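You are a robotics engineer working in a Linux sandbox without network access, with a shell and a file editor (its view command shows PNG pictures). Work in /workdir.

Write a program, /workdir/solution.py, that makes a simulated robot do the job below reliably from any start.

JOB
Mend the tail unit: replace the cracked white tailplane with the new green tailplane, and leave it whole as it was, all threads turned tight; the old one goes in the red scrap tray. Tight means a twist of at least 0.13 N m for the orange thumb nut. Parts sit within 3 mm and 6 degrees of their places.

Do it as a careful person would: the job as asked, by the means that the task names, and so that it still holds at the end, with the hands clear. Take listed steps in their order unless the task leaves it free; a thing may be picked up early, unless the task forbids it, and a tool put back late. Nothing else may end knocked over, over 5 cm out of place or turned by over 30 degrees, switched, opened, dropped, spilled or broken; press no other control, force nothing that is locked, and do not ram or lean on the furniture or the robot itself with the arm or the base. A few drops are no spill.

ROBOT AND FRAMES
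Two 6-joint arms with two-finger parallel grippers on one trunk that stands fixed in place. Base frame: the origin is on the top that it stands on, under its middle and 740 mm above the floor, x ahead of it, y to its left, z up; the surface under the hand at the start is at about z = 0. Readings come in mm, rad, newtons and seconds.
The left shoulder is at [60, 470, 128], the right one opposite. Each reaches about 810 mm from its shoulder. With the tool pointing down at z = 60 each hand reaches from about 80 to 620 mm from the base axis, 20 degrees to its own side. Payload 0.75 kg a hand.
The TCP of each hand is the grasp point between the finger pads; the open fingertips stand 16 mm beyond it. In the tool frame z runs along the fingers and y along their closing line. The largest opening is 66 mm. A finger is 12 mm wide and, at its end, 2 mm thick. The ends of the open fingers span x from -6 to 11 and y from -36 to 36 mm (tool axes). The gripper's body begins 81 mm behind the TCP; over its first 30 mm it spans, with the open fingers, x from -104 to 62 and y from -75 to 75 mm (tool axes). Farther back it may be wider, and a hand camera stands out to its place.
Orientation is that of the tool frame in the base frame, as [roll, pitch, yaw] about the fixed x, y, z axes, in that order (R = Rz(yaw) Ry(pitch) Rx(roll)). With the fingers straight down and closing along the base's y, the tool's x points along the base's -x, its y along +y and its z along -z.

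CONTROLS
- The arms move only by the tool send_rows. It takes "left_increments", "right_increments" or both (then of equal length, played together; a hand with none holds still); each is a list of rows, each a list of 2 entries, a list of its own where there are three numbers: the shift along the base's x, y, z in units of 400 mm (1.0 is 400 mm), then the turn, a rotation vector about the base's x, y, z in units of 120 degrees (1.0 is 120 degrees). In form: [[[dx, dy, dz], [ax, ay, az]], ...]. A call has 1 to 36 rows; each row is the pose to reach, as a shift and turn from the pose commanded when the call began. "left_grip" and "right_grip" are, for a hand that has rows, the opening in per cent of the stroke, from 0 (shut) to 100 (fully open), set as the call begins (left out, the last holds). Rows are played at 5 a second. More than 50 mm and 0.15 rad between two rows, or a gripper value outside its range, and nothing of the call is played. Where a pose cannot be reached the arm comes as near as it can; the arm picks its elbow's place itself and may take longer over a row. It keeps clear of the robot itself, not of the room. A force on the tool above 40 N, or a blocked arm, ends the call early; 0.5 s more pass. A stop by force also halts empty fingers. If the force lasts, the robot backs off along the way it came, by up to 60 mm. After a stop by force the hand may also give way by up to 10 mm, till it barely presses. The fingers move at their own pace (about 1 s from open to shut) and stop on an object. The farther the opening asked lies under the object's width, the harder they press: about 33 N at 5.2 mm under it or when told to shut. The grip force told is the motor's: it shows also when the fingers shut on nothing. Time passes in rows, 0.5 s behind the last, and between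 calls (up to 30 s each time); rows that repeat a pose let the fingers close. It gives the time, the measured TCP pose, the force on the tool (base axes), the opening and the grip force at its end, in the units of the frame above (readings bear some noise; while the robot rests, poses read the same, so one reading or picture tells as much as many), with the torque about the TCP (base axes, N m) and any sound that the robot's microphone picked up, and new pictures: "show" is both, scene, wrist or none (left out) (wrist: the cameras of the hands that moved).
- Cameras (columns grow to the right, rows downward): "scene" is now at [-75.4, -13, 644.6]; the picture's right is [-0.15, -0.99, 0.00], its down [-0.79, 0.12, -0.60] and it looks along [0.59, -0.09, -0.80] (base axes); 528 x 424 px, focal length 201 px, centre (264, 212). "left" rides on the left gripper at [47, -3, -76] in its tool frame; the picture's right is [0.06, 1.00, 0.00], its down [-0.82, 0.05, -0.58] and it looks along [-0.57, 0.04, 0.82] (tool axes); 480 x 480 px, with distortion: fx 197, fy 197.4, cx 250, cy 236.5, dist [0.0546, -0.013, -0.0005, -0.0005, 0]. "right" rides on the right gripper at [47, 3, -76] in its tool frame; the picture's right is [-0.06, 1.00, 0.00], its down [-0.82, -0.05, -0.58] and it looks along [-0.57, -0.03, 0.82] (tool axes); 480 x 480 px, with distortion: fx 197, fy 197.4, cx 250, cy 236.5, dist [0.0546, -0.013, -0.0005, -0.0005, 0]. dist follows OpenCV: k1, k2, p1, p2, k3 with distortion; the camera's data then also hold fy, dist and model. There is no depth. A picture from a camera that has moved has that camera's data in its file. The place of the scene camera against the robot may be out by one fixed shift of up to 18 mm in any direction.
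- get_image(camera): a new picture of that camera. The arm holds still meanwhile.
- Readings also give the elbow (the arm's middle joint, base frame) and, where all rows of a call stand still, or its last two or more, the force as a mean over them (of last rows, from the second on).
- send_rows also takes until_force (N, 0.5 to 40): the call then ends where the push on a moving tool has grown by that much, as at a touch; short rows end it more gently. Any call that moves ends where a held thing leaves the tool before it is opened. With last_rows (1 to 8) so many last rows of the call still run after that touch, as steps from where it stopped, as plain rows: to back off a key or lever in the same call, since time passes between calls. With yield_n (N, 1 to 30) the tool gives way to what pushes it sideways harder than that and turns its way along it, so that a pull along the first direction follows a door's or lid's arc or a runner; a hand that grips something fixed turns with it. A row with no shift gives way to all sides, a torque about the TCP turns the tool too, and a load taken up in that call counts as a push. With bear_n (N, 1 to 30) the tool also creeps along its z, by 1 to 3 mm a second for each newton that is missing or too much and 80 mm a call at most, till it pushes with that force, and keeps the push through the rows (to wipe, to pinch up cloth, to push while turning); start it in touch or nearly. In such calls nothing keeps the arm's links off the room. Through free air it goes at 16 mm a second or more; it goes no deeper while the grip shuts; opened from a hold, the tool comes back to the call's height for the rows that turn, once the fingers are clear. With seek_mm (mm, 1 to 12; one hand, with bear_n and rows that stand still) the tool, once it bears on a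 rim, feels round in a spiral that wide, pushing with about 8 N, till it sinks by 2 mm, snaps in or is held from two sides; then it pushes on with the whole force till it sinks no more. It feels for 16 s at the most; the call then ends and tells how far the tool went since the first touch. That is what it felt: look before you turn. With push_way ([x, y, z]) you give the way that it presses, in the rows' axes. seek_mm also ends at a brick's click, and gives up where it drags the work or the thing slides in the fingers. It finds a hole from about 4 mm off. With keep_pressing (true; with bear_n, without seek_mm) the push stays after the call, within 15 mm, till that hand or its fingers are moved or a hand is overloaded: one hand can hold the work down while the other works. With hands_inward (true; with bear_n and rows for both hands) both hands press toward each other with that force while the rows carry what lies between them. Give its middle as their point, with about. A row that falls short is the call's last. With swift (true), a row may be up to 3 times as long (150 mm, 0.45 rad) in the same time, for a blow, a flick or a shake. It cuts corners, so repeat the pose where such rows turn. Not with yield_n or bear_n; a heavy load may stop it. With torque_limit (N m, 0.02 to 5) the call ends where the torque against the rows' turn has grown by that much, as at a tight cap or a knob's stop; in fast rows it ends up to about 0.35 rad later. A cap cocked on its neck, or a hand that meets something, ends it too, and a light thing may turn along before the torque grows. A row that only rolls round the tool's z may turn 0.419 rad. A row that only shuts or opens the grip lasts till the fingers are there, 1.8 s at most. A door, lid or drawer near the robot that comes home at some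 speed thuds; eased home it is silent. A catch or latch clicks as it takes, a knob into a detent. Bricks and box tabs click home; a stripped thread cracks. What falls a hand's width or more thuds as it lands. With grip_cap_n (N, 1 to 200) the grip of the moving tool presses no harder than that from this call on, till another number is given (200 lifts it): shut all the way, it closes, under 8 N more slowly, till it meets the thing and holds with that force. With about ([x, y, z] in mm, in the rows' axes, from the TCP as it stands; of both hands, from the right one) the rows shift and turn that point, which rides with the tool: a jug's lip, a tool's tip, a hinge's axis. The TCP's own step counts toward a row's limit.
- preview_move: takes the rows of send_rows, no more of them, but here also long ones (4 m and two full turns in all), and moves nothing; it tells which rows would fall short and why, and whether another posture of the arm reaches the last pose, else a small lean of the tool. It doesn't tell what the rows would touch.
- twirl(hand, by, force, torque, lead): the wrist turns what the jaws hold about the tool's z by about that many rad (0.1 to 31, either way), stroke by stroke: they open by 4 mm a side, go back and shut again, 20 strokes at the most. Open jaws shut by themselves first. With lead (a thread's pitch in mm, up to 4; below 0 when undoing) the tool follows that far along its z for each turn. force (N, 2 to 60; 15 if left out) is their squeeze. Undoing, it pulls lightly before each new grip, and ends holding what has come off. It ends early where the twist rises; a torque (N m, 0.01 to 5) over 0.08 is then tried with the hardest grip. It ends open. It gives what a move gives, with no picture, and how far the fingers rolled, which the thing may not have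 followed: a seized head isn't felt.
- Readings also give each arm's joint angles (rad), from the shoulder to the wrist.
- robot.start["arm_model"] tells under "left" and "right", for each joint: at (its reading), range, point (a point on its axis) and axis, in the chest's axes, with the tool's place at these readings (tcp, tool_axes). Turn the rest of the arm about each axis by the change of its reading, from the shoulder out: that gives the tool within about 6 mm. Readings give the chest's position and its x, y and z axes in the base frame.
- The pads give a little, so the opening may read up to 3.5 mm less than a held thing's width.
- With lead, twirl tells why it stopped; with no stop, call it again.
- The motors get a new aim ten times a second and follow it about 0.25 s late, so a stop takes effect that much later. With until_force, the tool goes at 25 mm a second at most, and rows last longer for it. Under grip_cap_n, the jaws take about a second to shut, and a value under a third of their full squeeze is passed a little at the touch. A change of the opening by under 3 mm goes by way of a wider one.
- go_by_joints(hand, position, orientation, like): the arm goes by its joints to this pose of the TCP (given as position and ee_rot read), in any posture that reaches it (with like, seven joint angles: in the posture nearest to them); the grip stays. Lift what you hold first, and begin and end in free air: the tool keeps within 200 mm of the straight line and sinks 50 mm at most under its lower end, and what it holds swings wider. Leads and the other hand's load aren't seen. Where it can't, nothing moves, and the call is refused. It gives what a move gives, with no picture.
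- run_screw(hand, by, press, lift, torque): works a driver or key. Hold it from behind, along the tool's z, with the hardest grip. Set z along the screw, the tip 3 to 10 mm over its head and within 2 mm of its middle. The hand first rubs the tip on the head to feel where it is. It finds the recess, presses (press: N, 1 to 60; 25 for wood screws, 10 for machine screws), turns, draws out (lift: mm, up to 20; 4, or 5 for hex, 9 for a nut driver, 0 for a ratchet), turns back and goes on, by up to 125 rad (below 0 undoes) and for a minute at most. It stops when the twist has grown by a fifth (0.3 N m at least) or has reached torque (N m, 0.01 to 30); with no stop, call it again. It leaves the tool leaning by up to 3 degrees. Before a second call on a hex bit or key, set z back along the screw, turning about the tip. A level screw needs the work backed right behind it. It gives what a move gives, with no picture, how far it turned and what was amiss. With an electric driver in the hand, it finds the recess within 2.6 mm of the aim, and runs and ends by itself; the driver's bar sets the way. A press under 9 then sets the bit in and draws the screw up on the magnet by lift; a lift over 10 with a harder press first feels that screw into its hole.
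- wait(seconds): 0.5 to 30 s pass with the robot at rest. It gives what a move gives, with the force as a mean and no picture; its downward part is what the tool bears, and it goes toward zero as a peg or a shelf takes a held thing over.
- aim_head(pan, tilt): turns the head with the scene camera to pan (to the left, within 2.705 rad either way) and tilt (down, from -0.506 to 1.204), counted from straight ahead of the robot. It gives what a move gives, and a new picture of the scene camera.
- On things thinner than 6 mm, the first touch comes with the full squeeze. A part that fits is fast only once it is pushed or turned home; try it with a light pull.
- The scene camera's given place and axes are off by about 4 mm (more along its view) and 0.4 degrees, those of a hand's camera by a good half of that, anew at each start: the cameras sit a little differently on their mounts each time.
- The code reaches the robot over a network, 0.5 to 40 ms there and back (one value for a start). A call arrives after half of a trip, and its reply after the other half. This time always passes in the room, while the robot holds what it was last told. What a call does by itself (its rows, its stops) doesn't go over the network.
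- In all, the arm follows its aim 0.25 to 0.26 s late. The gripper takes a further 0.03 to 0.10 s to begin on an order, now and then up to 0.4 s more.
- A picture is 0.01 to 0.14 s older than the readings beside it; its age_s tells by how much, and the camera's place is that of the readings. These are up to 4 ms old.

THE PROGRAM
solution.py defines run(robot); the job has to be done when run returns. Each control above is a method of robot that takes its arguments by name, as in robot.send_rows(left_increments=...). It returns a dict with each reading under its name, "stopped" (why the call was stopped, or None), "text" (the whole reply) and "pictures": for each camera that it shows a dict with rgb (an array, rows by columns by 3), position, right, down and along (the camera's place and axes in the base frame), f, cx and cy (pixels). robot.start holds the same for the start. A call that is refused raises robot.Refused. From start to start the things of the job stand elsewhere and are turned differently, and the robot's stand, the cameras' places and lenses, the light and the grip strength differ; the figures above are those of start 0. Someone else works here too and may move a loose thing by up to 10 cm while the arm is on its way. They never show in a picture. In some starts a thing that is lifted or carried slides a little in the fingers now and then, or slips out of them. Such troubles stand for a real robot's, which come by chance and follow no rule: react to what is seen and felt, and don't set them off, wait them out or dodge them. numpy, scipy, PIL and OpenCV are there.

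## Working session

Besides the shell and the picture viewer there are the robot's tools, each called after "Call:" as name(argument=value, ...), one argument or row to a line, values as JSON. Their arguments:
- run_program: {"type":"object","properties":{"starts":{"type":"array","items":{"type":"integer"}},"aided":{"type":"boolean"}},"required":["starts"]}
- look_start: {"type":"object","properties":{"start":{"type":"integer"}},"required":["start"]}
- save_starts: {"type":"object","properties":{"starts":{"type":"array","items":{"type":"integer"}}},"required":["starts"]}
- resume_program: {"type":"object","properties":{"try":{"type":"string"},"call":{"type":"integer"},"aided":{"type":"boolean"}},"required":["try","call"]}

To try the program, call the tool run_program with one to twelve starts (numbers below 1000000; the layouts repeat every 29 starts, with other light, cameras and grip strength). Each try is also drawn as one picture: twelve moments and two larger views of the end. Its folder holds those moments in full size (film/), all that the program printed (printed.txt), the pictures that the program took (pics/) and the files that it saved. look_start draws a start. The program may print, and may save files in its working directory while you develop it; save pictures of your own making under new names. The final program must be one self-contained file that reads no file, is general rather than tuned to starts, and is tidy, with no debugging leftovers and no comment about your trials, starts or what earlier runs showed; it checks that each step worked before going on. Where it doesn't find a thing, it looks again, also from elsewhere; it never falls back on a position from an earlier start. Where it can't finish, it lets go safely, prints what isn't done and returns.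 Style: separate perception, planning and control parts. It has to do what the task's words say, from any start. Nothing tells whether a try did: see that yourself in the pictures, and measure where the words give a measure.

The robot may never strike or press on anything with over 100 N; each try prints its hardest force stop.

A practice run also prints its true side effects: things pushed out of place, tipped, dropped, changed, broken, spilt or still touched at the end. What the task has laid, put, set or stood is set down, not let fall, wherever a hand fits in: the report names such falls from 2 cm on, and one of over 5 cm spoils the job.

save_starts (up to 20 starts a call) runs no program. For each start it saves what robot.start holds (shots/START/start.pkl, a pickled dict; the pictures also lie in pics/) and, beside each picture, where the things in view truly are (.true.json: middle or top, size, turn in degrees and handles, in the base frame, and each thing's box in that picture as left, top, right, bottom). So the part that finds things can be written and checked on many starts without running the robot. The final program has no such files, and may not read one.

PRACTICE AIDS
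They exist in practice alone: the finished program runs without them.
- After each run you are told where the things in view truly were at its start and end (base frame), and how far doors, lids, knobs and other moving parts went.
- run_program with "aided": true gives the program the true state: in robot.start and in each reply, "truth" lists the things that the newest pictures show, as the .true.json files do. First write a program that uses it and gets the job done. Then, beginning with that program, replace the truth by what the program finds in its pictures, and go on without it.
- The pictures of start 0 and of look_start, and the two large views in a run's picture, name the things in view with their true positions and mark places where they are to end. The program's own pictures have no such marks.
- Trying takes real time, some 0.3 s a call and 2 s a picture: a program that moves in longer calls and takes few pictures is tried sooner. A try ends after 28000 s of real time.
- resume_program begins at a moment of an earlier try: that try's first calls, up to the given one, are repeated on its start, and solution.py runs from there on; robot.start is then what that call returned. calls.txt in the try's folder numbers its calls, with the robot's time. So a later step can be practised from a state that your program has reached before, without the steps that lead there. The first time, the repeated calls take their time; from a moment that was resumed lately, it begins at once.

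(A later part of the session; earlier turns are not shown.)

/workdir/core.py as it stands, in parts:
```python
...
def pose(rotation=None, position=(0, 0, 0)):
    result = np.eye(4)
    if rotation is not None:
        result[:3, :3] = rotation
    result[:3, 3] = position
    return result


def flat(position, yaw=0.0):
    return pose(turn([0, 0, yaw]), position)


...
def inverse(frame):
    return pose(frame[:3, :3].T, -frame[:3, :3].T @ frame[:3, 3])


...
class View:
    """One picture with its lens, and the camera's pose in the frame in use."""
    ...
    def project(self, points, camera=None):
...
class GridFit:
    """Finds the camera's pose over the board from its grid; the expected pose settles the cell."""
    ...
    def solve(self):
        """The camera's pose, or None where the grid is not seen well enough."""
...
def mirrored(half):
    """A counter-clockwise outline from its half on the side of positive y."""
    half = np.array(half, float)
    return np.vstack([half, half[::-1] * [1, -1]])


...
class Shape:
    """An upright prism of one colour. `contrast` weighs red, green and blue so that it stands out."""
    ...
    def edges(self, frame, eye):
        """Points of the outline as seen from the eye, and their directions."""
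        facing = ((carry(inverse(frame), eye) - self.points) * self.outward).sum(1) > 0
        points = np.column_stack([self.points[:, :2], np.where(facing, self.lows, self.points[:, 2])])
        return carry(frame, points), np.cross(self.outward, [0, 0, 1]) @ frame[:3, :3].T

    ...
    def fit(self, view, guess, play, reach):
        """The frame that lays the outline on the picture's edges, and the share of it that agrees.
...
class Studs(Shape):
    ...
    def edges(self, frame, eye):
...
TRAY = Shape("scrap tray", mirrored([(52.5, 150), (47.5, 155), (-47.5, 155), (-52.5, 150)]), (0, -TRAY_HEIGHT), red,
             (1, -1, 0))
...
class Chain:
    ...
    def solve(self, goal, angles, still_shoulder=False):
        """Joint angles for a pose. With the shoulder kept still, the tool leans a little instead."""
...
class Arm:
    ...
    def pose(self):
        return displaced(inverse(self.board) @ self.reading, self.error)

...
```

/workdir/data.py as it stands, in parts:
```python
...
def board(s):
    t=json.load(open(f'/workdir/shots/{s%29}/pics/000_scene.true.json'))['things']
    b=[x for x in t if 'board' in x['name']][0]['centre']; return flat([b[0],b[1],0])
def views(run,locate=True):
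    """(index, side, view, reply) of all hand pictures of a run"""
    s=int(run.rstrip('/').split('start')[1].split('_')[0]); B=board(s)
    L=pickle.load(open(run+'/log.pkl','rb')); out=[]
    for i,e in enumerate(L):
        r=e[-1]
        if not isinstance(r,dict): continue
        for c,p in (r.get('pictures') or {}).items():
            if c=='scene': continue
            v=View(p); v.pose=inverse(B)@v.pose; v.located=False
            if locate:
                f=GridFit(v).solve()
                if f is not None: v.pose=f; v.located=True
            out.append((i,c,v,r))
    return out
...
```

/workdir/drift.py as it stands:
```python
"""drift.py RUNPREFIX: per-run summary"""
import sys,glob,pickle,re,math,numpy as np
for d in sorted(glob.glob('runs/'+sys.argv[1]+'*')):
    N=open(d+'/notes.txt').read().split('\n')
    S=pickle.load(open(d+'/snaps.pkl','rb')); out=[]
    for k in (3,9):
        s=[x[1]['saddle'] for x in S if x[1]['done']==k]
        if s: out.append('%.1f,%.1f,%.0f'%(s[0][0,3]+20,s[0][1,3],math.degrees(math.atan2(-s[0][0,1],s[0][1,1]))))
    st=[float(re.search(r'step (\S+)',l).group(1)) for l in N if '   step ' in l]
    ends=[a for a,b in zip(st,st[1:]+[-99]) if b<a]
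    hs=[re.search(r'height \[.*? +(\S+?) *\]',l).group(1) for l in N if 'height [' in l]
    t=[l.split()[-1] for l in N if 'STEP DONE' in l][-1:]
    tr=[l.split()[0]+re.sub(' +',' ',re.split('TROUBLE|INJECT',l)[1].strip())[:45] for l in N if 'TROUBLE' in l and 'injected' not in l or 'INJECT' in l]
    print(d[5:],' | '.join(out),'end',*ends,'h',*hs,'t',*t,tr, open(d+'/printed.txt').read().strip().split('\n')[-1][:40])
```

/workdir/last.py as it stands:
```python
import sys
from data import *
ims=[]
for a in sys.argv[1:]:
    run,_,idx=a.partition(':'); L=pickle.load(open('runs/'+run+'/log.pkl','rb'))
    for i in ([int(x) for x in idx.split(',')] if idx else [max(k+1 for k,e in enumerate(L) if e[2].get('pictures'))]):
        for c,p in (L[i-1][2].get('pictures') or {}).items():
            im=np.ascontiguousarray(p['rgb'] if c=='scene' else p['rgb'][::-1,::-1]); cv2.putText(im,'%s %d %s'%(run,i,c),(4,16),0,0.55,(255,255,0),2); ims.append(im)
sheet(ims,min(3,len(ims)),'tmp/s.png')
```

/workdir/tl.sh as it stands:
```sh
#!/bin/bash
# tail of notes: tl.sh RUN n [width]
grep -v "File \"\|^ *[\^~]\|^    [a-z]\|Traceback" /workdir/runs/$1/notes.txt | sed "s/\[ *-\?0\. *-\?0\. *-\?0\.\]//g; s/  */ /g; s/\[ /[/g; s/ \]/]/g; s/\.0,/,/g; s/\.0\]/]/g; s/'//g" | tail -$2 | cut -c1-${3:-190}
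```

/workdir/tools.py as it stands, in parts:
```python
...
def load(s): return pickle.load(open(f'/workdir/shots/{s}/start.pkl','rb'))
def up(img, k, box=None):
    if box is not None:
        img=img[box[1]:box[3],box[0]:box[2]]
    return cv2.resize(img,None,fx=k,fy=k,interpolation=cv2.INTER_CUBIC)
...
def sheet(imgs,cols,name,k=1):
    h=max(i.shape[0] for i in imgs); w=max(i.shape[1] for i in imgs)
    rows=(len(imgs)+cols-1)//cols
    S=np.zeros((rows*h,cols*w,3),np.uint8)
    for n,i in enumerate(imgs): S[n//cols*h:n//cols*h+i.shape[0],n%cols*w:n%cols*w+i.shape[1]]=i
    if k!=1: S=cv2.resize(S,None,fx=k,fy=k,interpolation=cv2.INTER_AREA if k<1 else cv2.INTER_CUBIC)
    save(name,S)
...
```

Call:
run_program(
  starts=[42,43,44,45,46,47,32,33],
  aided=true,
)

```text
start 42: the program ran to its end; ended at 656 s after 296 calls; force stops 0; side effects: none; picture: runs/028_start42/film.png
truly, at the start (base frame, mm): new green tailplane middle [345.0, 300.0, 33.0], turned -90.0 degrees; orange thumb nut middle [270.0, 76.0, 93.0], turned -90.0 degrees; orange thumb nut middle [270.0, 24.0, 93.0], turned -90.0 degrees; cracked white tailplane middle [270.0, 50.0, 82.0], turned -90.0 degrees; tail scrap top [365.0, -185.0, 13.0], turned -90.0 degrees; red scrap tray middle [365.0, -185.0, 24.0], turned -90.0 degrees; tail boom middle [276.0, 50.0, 78.0], turned -90.0 degrees; tail repair board middle [290.0, 50.0, 15.0], turned -90.0 degrees; tail leaflet middle [553.0, 39.0, 133.0], turned -87.0 degrees
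truly, at the end (base frame, mm): new green tailplane middle [271.0, 51.0, 83.0], turned -89.0 degrees; orange thumb nut middle [255.0, 340.0, 16.0], turned -28.0 degrees; orange thumb nut middle [288.0, 25.0, 93.0], turned -17.0 degrees; cracked white tailplane middle [365.0, -184.0, 17.0], turned -90.0 degrees; tail scrap top [365.0, -185.0, 13.0], turned -90.0 degrees; red scrap tray middle [365.0, -185.0, 24.0], turned -90.0 degrees; tail boom middle [277.0, 50.0, 78.0], turned -90.0 degrees; tail repair board middle [290.0, 50.0, 15.0], turned -90.0 degrees; tail leaflet middle [553.0, 39.0, 133.0], turned -87.0 degrees
Trouble: injected slip
Trouble: the thumb nut's posture is unclear
Trouble: the thumb nut's posture is unclear
Trouble: the thumb nut's posture is unclear
Trouble: the thumb nut's posture is unclear
Trouble: the thumb nut's posture is unclear
Trouble: the thumb nut's posture is unclear
Not done: tightening the right nut; tightening the left nut; taking the hands away.

start 43: the program ran to its end; ended at 711 s after 353 calls; force stops 0; side effects: none; picture: runs/028_start43/film.png
truly, at the start (base frame, mm): new green tailplane middle [345.0, 250.0, 33.0], turned -90.0 degrees; orange thumb nut middle [270.0, 26.0, 93.0], turned -90.0 degrees; orange thumb nut middle [270.0, -26.0, 93.0], turned -90.0 degrees; cracked white tailplane middle [270.0, 0.0, 82.0], turned -90.0 degrees; tail scrap top [365.0, -235.0, 13.0], turned -90.0 degrees; tail boom middle [276.0, 0.0, 78.0], turned -90.0 degrees; red scrap tray middle [365.0, -235.0, 24.0], turned -90.0 degrees; tail repair board middle [290.0, 0.0, 15.0], turned -90.0 degrees; tail leaflet middle [556.0, -58.0, 133.0], turned -90.0 degrees
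truly, at the end (base frame, mm): new green tailplane middle [270.0, 2.0, 82.0], turned -89.0 degrees; orange thumb nut middle [270.0, 28.0, 93.0], turned 30.0 degrees; orange thumb nut middle [271.0, -24.0, 93.0], turned 157.0 degrees; cracked white tailplane middle [363.0, -235.0, 17.0], turned -89.0 degrees; tail scrap top [365.0, -235.0, 13.0], turned -90.0 degrees; red scrap tray middle [365.0, -235.0, 24.0], turned -90.0 degrees; tail boom middle [277.0, 2.0, 78.0], turned -89.0 degrees; tail repair board middle [290.0, 0.0, 15.0], turned -90.0 degrees; tail leaflet middle [556.0, -58.0, 133.0], turned -90.0 degrees
Trouble: injected slip
Trouble: injected slip
The tail unit is mended.

start 44: the program ran to its end; ended at 863 s after 459 calls; force stops 0; side effects: none; picture: runs/028_start44/film.png
truly, at the start (base frame, mm): new green tailplane middle [345.0, 250.0, 33.0], turned -90.0 degrees; orange thumb nut middle [270.0, 26.0, 93.0], turned -90.0 degrees; orange thumb nut middle [270.0, -26.0, 93.0], turned -90.0 degrees; cracked white tailplane middle [270.0, 0.0, 82.0], turned -90.0 degrees; tail scrap top [365.0, -235.0, 13.0], turned -90.0 degrees; red scrap tray middle [365.0, -235.0, 24.0], turned -90.0 degrees; tail boom middle [276.0, 0.0, 78.0], turned -90.0 degrees; tail repair board middle [290.0, 0.0, 15.0], turned -90.0 degrees; tail leaflet middle [554.0, 45.0, 133.0], turned -89.0 degrees
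truly, at the end (base frame, mm): new green tailplane middle [275.0, -1.0, 82.0], turned -87.0 degrees; orange thumb nut middle [273.0, 24.0, 93.0], turned -150.0 degrees; orange thumb nut middle [276.0, -28.0, 93.0], turned 163.0 degrees; cracked white tailplane middle [370.0, -242.0, 17.0], turned -90.0 degrees; tail scrap top [364.0, -234.0, 13.0], turned -90.0 degrees; red scrap tray middle [364.0, -234.0, 24.0], turned -90.0 degrees; tail boom middle [281.0, -1.0, 78.0], turned -87.0 degrees; tail repair board middle [290.0, 0.0, 15.0], turned -90.0 degrees; tail leaflet middle [554.0, 45.0, 133.0], turned -89.0 degrees
Trouble: injected slip
Trouble: injected slip
Trouble: the white tailplane is not between the fingers
Trouble: injected slip
The tail unit is mended.

start 45: the program ran to its end; ended at 324 s after 154 calls; force stops 0; side effects: tail old was dropped, not set down; picture: runs/028_start45/film.png
truly, at the start (base frame, mm): new green tailplane middle [295.0, 250.0, 33.0], turned -90.0 degrees; orange thumb nut middle [220.0, 26.0, 93.0], turned -90.0 degrees; orange thumb nut middle [220.0, -26.0, 93.0], turned -90.0 degrees; cracked white tailplane middle [220.0, 0.0, 82.0], turned -90.0 degrees; tail scrap top [315.0, -235.0, 13.0], turned -90.0 degrees; tail leaflet middle [500.0, -47.0, 133.0], turned -89.0 degrees; red scrap tray middle [315.0, -235.0, 24.0], turned -90.0 degrees; tail boom middle [226.0, 0.0, 78.0], turned -90.0 degrees; tail repair board middle [240.0, 0.0, 15.0], turned -90.0 degrees
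truly, at the end (base frame, mm): new green tailplane middle [295.0, 250.0, 33.0], turned -90.0 degrees; orange thumb nut middle [204.0, 220.0, 16.0], turned -22.0 degrees; orange thumb nut middle [204.0, -220.0, 16.0], turned -164.0 degrees; cracked white tailplane middle [297.0, -138.0, 35.0], turned -83.0 degrees; tail scrap top [315.0, -235.0, 13.0], turned -90.0 degrees; red scrap tray middle [315.0, -235.0, 24.0], turned -90.0 degrees; tail boom middle [230.0, 20.0, 78.0], turned -70.0 degrees; tail repair board middle [240.0, 0.0, 15.0], turned -90.0 degrees; tail leaflet middle [500.0, -47.0, 133.0], turned -89.0 degrees
Trouble: injected slip
Trouble: the white tailplane is not between the fingers
Trouble: the white tailplane lies where the fingers don't fit
Trouble: the white tailplane lies where the fingers don't fit
Trouble: the white tailplane lies where the fingers don't fit
Trouble: the white tailplane lies where the fingers don't fit
Trouble: the white tailplane lies where the fingers don't fit
Not done: laying the white tailplane in the tray; making the right nut ready; making the left nut ready; fitting the green tailplane; tightening the right nut; tightening the left nut; taking the hands away.

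start 46: the program ran to its end; ended at 658 s after 335 calls; force stops 0; side effects: none; picture: runs/028_start46/film.png
truly, at the start (base frame, mm): new green tailplane middle [345.0, 250.0, 33.0], turned -90.0 degrees; orange thumb nut middle [270.0, 26.0, 93.0], turned -90.0 degrees; orange thumb nut middle [270.0, -26.0, 93.0], turned -90.0 degrees; cracked white tailplane middle [270.0, 0.0, 82.0], turned -90.0 degrees; tail scrap top [365.0, -235.0, 13.0], turned -90.0 degrees; tail boom middle [276.0, 0.0, 78.0], turned -90.0 degrees; red scrap tray middle [365.0, -235.0, 24.0], turned -90.0 degrees; tail repair board middle [290.0, 0.0, 15.0], turned -90.0 degrees; tail leaflet middle [556.0, 17.0, 133.0], turned -90.0 degrees
truly, at the end (base frame, mm): new green tailplane middle [272.0, -1.0, 82.0], turned -89.0 degrees; orange thumb nut middle [272.0, 24.0, 93.0], turned -72.0 degrees; orange thumb nut middle [273.0, -28.0, 93.0], turned 176.0 degrees; cracked white tailplane middle [368.0, -232.0, 17.0], turned -91.0 degrees; tail scrap top [365.0, -235.0, 13.0], turned -90.0 degrees; red scrap tray middle [365.0, -235.0, 24.0], turned -90.0 degrees; tail boom middle [279.0, -2.0, 78.0], turned -89.0 degrees; tail repair board middle [290.0, 0.0, 15.0], turned -90.0 degrees; tail leaflet middle [556.0, 17.0, 133.0], turned -90.0 degrees
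Trouble: injected slip
The tail unit is mended.

start 47: the program ran to its end; ended at 593 s after 276 calls; force stops 0; side effects: none; picture: runs/028_start47/film.png
truly, at the start (base frame, mm): new green tailplane middle [345.0, 250.0, 33.0], turned -90.0 degrees; orange thumb nut middle [270.0, 26.0, 93.0], turned -90.0 degrees; orange thumb nut middle [270.0, -26.0, 93.0], turned -90.0 degrees; cracked white tailplane middle [270.0, 0.0, 82.0], turned -90.0 degrees; tail scrap top [365.0, -235.0, 13.0], turned -90.0 degrees; red scrap tray middle [365.0, -235.0, 24.0], turned -90.0 degrees; tail boom middle [276.0, 0.0, 78.0], turned -90.0 degrees; tail repair board middle [290.0, 0.0, 15.0], turned -90.0 degrees; tail leaflet middle [552.0, 31.0, 133.0], turned -90.0 degrees
truly, at the end (base frame, mm): new green tailplane middle [271.0, 1.0, 82.0], turned -88.0 degrees; orange thumb nut middle [271.0, 26.0, 93.0], turned -53.0 degrees; orange thumb nut middle [271.0, -26.0, 93.0], turned 159.0 degrees; cracked white tailplane middle [368.0, -237.0, 17.0], turned -91.0 degrees; tail scrap top [365.0, -235.0, 13.0], turned -90.0 degrees; red scrap tray middle [365.0, -235.0, 24.0], turned -90.0 degrees; tail boom middle [277.0, 0.0, 78.0], turned -90.0 degrees; tail repair board middle [290.0, 0.0, 15.0], turned -90.0 degrees; tail leaflet middle [552.0, 31.0, 133.0], turned -90.0 degrees
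Trouble: injected slip
The tail unit is mended.

start 32: the program ran to its end; ended at 714 s after 343 calls; force stops 0; side effects: none; picture: runs/028_start32/film.png
truly, at the start (base frame, mm): new green tailplane middle [395.0, 200.0, 33.0], turned -90.0 degrees; orange thumb nut middle [320.0, -24.0, 93.0], turned -90.0 degrees; orange thumb nut middle [320.0, -76.0, 93.0], turned -90.0 degrees; cracked white tailplane middle [320.0, -50.0, 82.0], turned -90.0 degrees; tail scrap top [415.0, -285.0, 13.0], turned -90.0 degrees; tail boom middle [326.0, -50.0, 78.0], turned -90.0 degrees; tail repair board middle [340.0, -50.0, 15.0], turned -90.0 degrees; red scrap tray middle [415.0, -285.0, 24.0], turned -90.0 degrees; tail leaflet middle [598.0, -34.0, 133.0], turned -92.0 degrees
truly, at the end (base frame, mm): new green tailplane middle [321.0, -47.0, 82.0], turned -89.0 degrees; orange thumb nut middle [322.0, -21.0, 93.0], turned 160.0 degrees; orange thumb nut middle [322.0, -73.0, 93.0], turned 179.0 degrees; cracked white tailplane middle [416.0, -282.0, 17.0], turned -90.0 degrees; tail scrap top [415.0, -284.0, 13.0], turned -90.0 degrees; red scrap tray middle [415.0, -284.0, 24.0], turned -90.0 degrees; tail boom middle [328.0, -47.0, 78.0], turned -90.0 degrees; tail repair board middle [340.0, -49.0, 15.0], turned -90.0 degrees; tail leaflet middle [598.0, -34.0, 133.0], turned -92.0 degrees
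Trouble: injected slip
Trouble: the white tailplane is not where it was expected
Trouble: injected slip
The tail unit is mended.

start 33: the program ran to its end; ended at 685 s after 319 calls; force stops 0; side effects: none; picture: runs/028_start33/film.png
truly, at the start (base frame, mm): new green tailplane middle [395.0, 300.0, 33.0], turned -90.0 degrees; orange thumb nut middle [320.0, 76.0, 93.0], turned -90.0 degrees; orange thumb nut middle [320.0, 24.0, 93.0], turned -90.0 degrees; cracked white tailplane middle [320.0, 50.0, 82.0], turned -90.0 degrees; tail scrap top [415.0, -185.0, 13.0], turned -90.0 degrees; red scrap tray middle [415.0, -185.0, 24.0], turned -90.0 degrees; tail boom middle [326.0, 50.0, 78.0], turned -90.0 degrees; tail repair board middle [340.0, 50.0, 15.0], turned -90.0 degrees; tail leaflet middle [599.0, 86.0, 133.0], turned -90.0 degrees
truly, at the end (base frame, mm): new green tailplane middle [322.0, 53.0, 82.0], turned -89.0 degrees; orange thumb nut middle [322.0, 78.0, 93.0], turned -97.0 degrees; orange thumb nut middle [323.0, 26.0, 93.0], turned -91.0 degrees; cracked white tailplane middle [415.0, -183.0, 17.0], turned -90.0 degrees; tail scrap top [415.0, -185.0, 13.0], turned -90.0 degrees; red scrap tray middle [415.0, -185.0, 24.0], turned -90.0 degrees; tail boom middle [328.0, 53.0, 78.0], turned -89.0 degrees; tail repair board middle [340.0, 50.0, 15.0], turned -90.0 degrees; tail leaflet middle [599.0, 86.0, 133.0], turned -90.0 degrees
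Trouble: injected slip
Trouble: injected slip
The tail unit is mended.
```

```bash
cd /workdir; python3 drift.py 028
```

```text
028_start32 -0.2,-0.3,0 | 1.4,1.8,1 end 0.5 0.9 h 99.67 99.59 t 714.4 ['[99]white at [ 18.37 -115.26 175.25]', '[106]the white tailplane is not where it was expec', '[154]green at [ 55.46 265.72 95.74]'] The tail unit is mended.
028_start33 1.1,3.9,2 | 1.6,2.5,1 end 0.9 1.1 h 99.47 99.03 t 685.1 ['[53]rnutA at [-35.59 220.29 174.29]', '[246]lnutB at [-34.17 291.72 54.07]'] The tail unit is mended.
028_start42 0.6,0.1,1 end h t 301.9 ['[146]rnutB at [ -4.19 -26.1 175.5 ]', "[170]the thumb nut's posture is unclear", "[194]the thumb nut's posture is unclear", "[219]the thumb nut's posture is unclear", "[242]the thumb nut's posture is unclear", "[267]the thumb nut's posture is unclear", "[290]the thumb nut's posture is unclear"] Not done: tightening the right nut; tigh
028_start43 -0.7,1.0,1 | 0.4,1.4,1 end 1.0 1.0 h 100.93 99.04 t 711.4 ['[105]white at [ 74.7 -252.85 68. ]', '[239]lnutB at [-19.06 113.56 173.72]'] The tail unit is mended.
028_start44 3.1,-4.0,2 | 4.8,-2.3,3 end 6.6 0.95 h 100.38 99.22 t 863.3 ['[53]rnutA at [-18.05 -30.09 175.98]', '[143]white at [ 36.49 -157.85 172.7 ]', '[160]the white tailplane is not between the finger', '[365]lnutB at [-23.28 160.88 173.93]'] The tail unit is mended.
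028_start45 0.4,-1.7,-1 end h t 227.2 ['[110]white at [-11.81 -36.91 170.64]', '[127]the white tailplane is not between the finger', '[134]the white tailplane lies where the fingers do', '[138]the white tailplane lies where the fingers do', '[142]the white tailplane lies where the fingers do', '[146]the white tailplane lies where the fingers do', '[150]the white tailplane lies where the fingers do'] Not done: laying the white tailplane in 
028_start46 1.6,-1.8,1 | 2.1,-2.3,1 end 0.75 1.3 h 99.96 98.98 t 657.6 ['[124]white at [ 74.68 -247.5 87.6 ]'] The tail unit is mended.
028_start47 -0.4,0.2,0 | 1.2,0.2,1 end 1.05 0.9 h 99.94 99.35 t 593.3 ['[99]white at [ 76.2 -252.55 70.16]'] The tail unit is mended.
```

```bash
cd /workdir && ./tl.sh 028_start42 400 200 | awk '/INJECT/{f=1} f' | head -22; echo; ./tl.sh 028_start45 400 200 | awk '/INJECT/{f=1} f' | head -22; python3 last.py 028_start42:154,158,160 028_start45:117,121,125
```

```text
[146] INJECT rnutB at [-4.19 -26.1 175.5]
[146] TROUBLE injected slip 
[152] search green tailplane True [-20. 2.5 86.] 1.28 [-18.84 0.01 86.] [0. 0. 0.54] 0.92
[154] hunt [-8.61 -33.39 116.75] [-16.99 -36.51 123.26] [-127.28 0. 127.28] 0.043963995
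[156] spot [-4.91 -22.98 100.49] [-57.99 15.54 140.] [np.float32(0.033)] ([-2, -25, 93], -17, 0)
[156] nut grasp left [-1.85 -24.75 108.45] yaw -30 lean [0. 0. -1.]
[158] spot [-3.58 -21.97 100.25] [-46.7 26.96 112.74] [np.float32(0.027)] ([-2, -25, 93], -17, 0)
[158] nut grasp right [-0.56 -27.2 107.94] yaw 120 lean [-0.11 0.19 -0.98]
[162] spot [-3.36 -22.93 95.49] [np.float32(0.03)] ([-2, -25, 93], -17, 0)
[162] nut grasp left [-3.22 -22.25 101.99] yaw -0 lean [0. 0. -1.]
[166] spot [-3.55 -22.82 98.31] [-54.26 19.75 131.] [np.float32(0.027)] ([-2, -25, 93], -17, 0)
[166] nut grasp left [-0.84 -25.1 106.27] yaw 140 lean [0. 0. -1.]
[170] spot [-1.3 -25.66 101.26] [np.float32(0.019)] ([-2, -25, 93], -17, 0)
[170] TROUBLE the thumb nuts posture is unclear 
[178] search green tailplane True [-20. 0. 86.] 1.28 [-18.8 -0.03 86.] [0. 0. 0.55] 0.91
[179] spot [-4.92 -22.81 102.4] [-54.26 19.75 131.] [np.float32(0.039)] ([-2, -25, 93], -17, 0)
[179] nut grasp left [-2.21 -25.08 110.36] yaw 140 lean [0. 0. -1.]
[182] spot [-1.33 -25.64 101.3] [np.float32(0.023)] ([-2, -25, 93], -17, 0)
[182] nut grasp left [-1.54 -25.6 107.8] yaw -15 lean [0. 0. -1.]
[186] spot [-4.08 -22.3 100.17] [-50.5 23.55 121.91] [np.float32(0.028)] ([-2, -25, 93], -17, 0)
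[186] nut grasp right [-0.19 -26.93 107.86] yaw 130 lean [-0.14 0.17 -0.98]
[190] spot [-3.46 -23.84 96.75] [np.float32(0.029)] ([-2, -25, 93], -17, 0)

[110] INJECT white at [-11.81 -36.91 170.64]
[110] TROUBLE injected slip 
[116] search white tailplane True [60. -115. 36.] [-0. -0. -175.] 1.10 [54.96 -141.21 51.36] [-4.71 29.51 -162.31] 0.78
[116] plane grasp right [0. -16. 5.5] [119.66 119.66 -15.04] cost 0.32 crowd 0.0
[117] see white r [56.1 -134.01 53.84] [-5.5 29.8 -165.2] d [1.1 7.2 2.5] share 0.47 alt 0.47 0.45 ([56, -126, 43], -80, 168)
[117] plane grasp right [-0. -16. 5.5] [119.66 119.66 -15.04] cost 0.32 crowd 0.0
[119] see white r [33.44 7.33 54.91] [-24.5 -10.1 -169.3] d [-22.7 141.3 1.1] share 0.48 alt 0.36 0.48 ([56, -126, 43], -80, 168)
[127] picked r at [33.14 20.71 58.17] tilt [-17.58 5.52] yaw 97.7 miss [-0.83 3.09 0.47] [0.8 -0.14 -0.11] F [-4, -9.9, 3.3] Mz 0.01 w 0.0 None t 289.4
[127] TROUBLE the white tailplane is not between the fingers 
[133] plane grasp right [-0. 70. 5.5] [105.86 105.86 -35.67] cost 0.94 crowd 0.0
[134] see white r [24.28 41.06 -28.71] [-18.7 -63.3 -161.1] d [-9.2 33.7 -83.6] share 0.39 alt 0.13 0.39 ([57, -138, 35], -83, 172)
[134] plane grasp right [2.81 77.91 14.05] [105.86 105.86 -35.67] cost 14.18 crowd 9.9
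[134] TROUBLE the white tailplane lies where the fingers dont fit 
[138] plane grasp right [2.81 77.91 14.05] [105.86 105.86 -35.67] cost 14.18 crowd 9.9
[138] TROUBLE the white tailplane lies where the fingers dont fit 
[142] plane grasp right [2.81 77.91 14.05] [105.86 105.86 -35.67] cost 14.18 crowd 9.9
[142] TROUBLE the white tailplane lies where the fingers dont fit 
[146] plane grasp right [2.81 77.91 14.05] [105.86 105.86 -35.67] cost 14.18 crowd 9.9
[146] TROUBLE the white tailplane lies where the fingers dont fit 
[150] plane grasp right [2.81 77.91 14.05] [105.86 105.86 -35.67] cost 14.18 crowd 9.9
[150] TROUBLE the white tailplane lies where the fingers dont fit 
```

```bash
cd /workdir && python3 last.py 028_start42:156,162,170 028_start45:116,117,119
```

```text
(no output)
```

View /workdir/tmp/s.png

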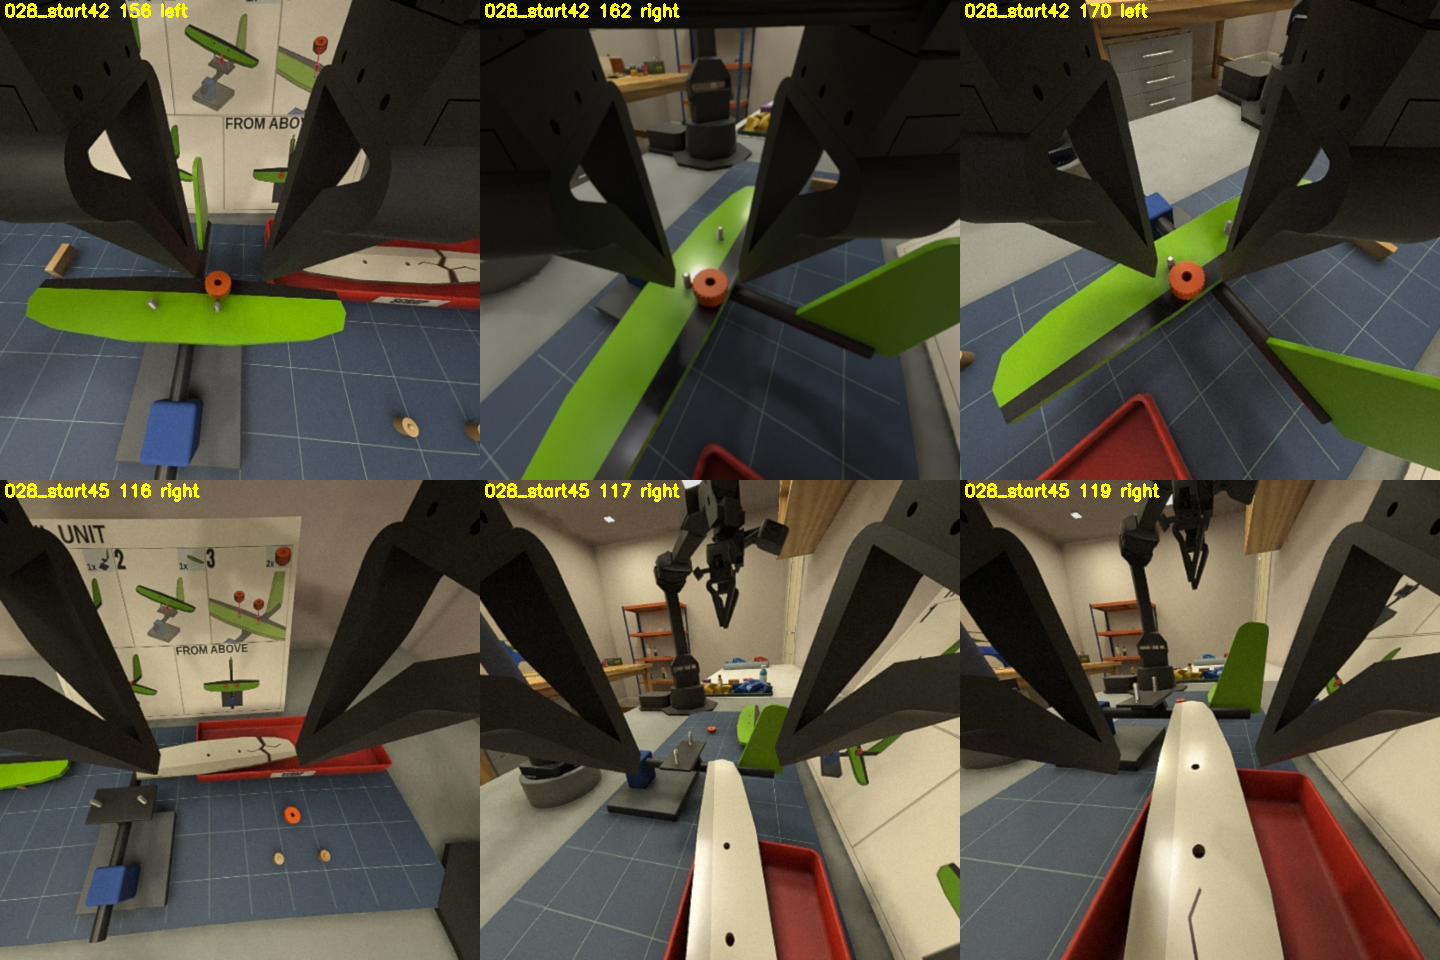

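```bash
cd /workdir && cat > tw.py <<'E'
import sys,glob,pickle,numpy as np
np.set_printoptions(precision=2,suppress=True,linewidth=200)
rows=[]
for d in sorted(sum([glob.glob('runs/'+a+'*') for a in sys.argv[1:]],[])):
    S=pickle.load(open(d+'/snaps.pkl','rb'))[-1][1]
    for t in S['twists']:
        if len(t)>9:
            idle=np.median(t[:9]); rows.append((np.mean(t[-3:])-idle,idle,len(t),d[5:],np.array(t[-14:])))
rows.sort(key=lambda r:r[0])
print(len(rows),'final',np.percentile([r[0] for r in rows],[0,10,50,90,100]),'idle',np.percentile([r[1] for r in rows],[0,10,50,90,100]))
for r in rows[:4]+sorted(rows,key=lambda r:r[1])[:3]+sorted(rows,key=lambda r:r[1])[-2:]+rows[-2:]: print('%.3f %.2f %d %s'%r[:4],r[4])
E
python3 tw.py 024 025 027 028
```

```text
50 final [0.17 0.17 0.18 0.2  0.22] idle [0.   0.02 0.03 0.05 0.06]
0.170 0.03 23 024_start4 [ 0.06  0.02 -0.04  0.04  0.03  0.01  0.04  0.02  0.06  0.14  0.16  0.19  0.23  0.18]
0.170 0.02 21 025_start32 [0.04 0.01 0.02 0.04 0.04 0.03 0.06 0.07 0.09 0.17 0.14 0.17 0.17 0.23]
0.173 0.03 25 024_start11 [0.08 0.02 0.03 0.06 0.05 0.13 0.12 0.13 0.14 0.18 0.19 0.22 0.15 0.24]
0.173 0.03 24 024_start7 [0.04 0.05 0.01 0.03 0.05 0.06 0.12 0.07 0.16 0.14 0.17 0.2  0.19 0.22]
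0.210 0.00 25 025_start30 [ 0.01  0.03  0.06  0.05  0.06  0.05 -0.03  0.14  0.15  0.17  0.1   0.16  0.22  0.25]
0.183 0.01 21 024_start7 [0.01 0.01 0.02 0.06 0.02 0.03 0.03 0.06 0.1  0.11 0.13 0.21 0.17 0.2 ]
0.170 0.02 21 025_start32 [0.04 0.01 0.02 0.04 0.04 0.03 0.06 0.07 0.09 0.17 0.14 0.17 0.17 0.23]
0.190 0.06 23 025_start36 [0.05 0.01 0.04 0.   0.07 0.04 0.08 0.17 0.21 0.17 0.21 0.22 0.24 0.29]
0.190 0.06 22 028_start33 [0.06 0.08 0.03 0.01 0.03 0.04 0.04 0.06 0.16 0.03 0.19 0.24 0.25 0.26]
0.213 0.05 27 024_start11 [0.07 0.02 0.08 0.16 0.21 0.19 0.24 0.21 0.17 0.13 0.06 0.12 0.35 0.32]
0.223 0.04 24 027_start102 [0.01 0.06 0.01 0.02 0.02 0.05 0.12 0.15 0.15 0.22 0.16 0.22 0.25 0.32]
```

```bash
cd /workdir && cat > t43.py <<'E'
from data import *
ims=[]
for run,i in (('runs/025_start30',9),('runs/025_start40',8),('runs/025_start31',10)):
    L=pickle.load(open(run+'/log.pkl','rb')); s=int(run.split('start')[1]); B=board(s)
    for c,p in L[i-1][2]['pictures'].items():
        v=View(p); v.pose=inverse(B)@v.pose; v.pose=GridFit(v).solve()
        im=up(np.uint8(v.image),3)
        pts,ways=TRAY.edges(flat([75,-235,39]),v.pose[:3,3])
        px=v.project(pts)
        for q in px: cv2.circle(im,tuple(int(x) for x in q*3+1),1,(0,255,255),-1)
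        lo=np.maximum(px.min(0)*3-40,0).astype(int); hi=(px.max(0)*3+40).astype(int)
        ims.append(im[lo[1]:hi[1],lo[0]:hi[0]][::-1,::-1])
sheet(ims,1,'tmp/s.png')
E
python3 t43.py
```

```text
(no output)
```

View /workdir/tmp/s.png

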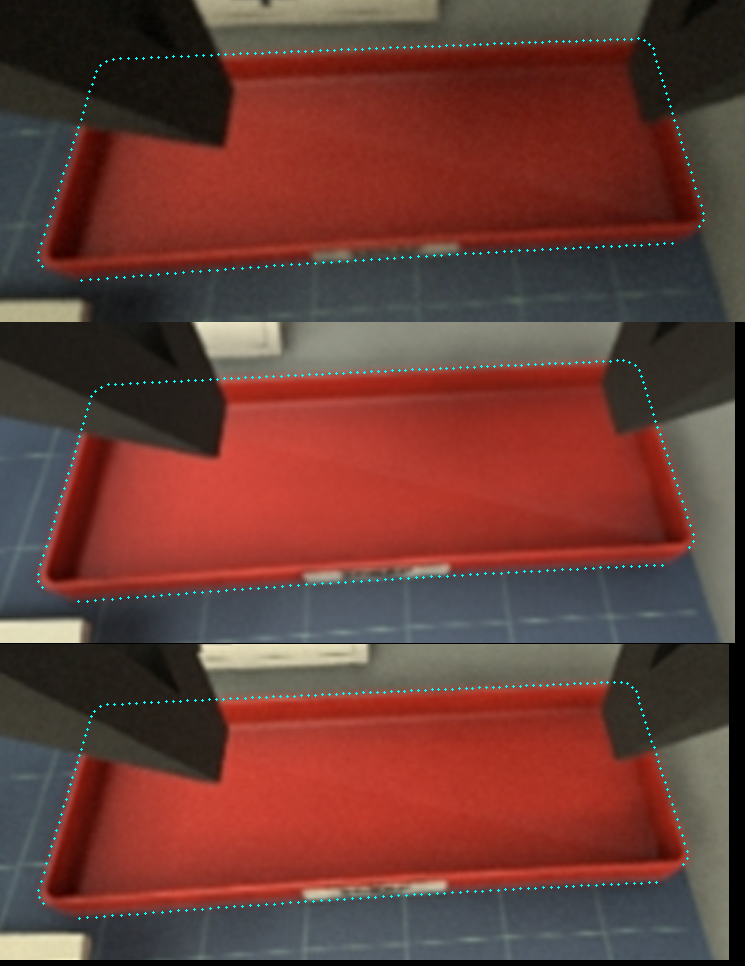

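```bash
cd /workdir && cat > t44.py <<'E'
from data import *
V=[]
for run in sorted(glob.glob('runs/025*')):
    L=pickle.load(open(run+'/log.pkl','rb')); s=int(run.split('start')[1]); B=board(s)
    N=[l for l in open(run+'/notes.txt') if 'search scrap' in l or 'see tray' in l]
    for l in (N[0],N[-1]):
        i=int(l[1:l.index(']')])
        for c,p in L[i-1][2]['pictures'].items():
            v=View(p); v.pose=inverse(B)@v.pose; v.pose=GridFit(v).solve(); v.hidden=np.zeros(v.image.shape[:2],bool)
            if v.pose is not None: V.append(v)
    del L
for hx,hy,low in ((52.5,155,-30),(52.5,153,-30),(52.5,153,-25),(52,153,-25),(52,153,-21),(51.5,152.5,-25),(52,152,-25),(52,154,-25)):
    T=Shape("t",mirrored([(hx,hy-6),(hx-6,hy),(6-hx,hy),(-hx,hy-6)]),(0,low),red,(1,-1,0))
    R=[T.fit(v,flat([73,-237,39]),[8,8,0,0,0,0.1],8.0) for v in V]
    sh=np.array([r[1] for r in R]); P=np.array([r[0][:2,3] for r in R])
    print(hx,hy,low,len(V),sh[::2].min().round(2),sh[::2].mean().round(2),sh[1::2].min().round(2),sh[1::2].mean().round(2),P.mean(0),P.std(0))
E
python3 t44.py
```

```text
52.5 155 -30 24 0.55 0.69 0.81 0.85 [  75.47 -234.47] [0.85 1.09]
52.5 153 -30 24 0.44 0.59 0.81 0.85 [  75.47 -232.53] [0.86 1.15]
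52.5 153 -25 24 0.76 0.78 0.81 0.85 [  74.91 -232.53] [0.31 1.15]
52 153 -25 24 0.77 0.78 0.81 0.86 [  74.78 -233.66] [0.2  0.33]
52 153 -21 24 0.77 0.79 0.81 0.86 [  74.5  -233.66] [0.15 0.33]
51.5 152.5 -25 24 0.77 0.78 0.8 0.86 [  74.71 -234.18] [0.16 1.2 ]
52 152 -25 24 0.76 0.78 0.8 0.86 [  74.78 -232.61] [0.2  0.34]
52 154 -25 24 0.76 0.81 0.8 0.86 [  74.78 -234.72] [0.2  0.34]
```

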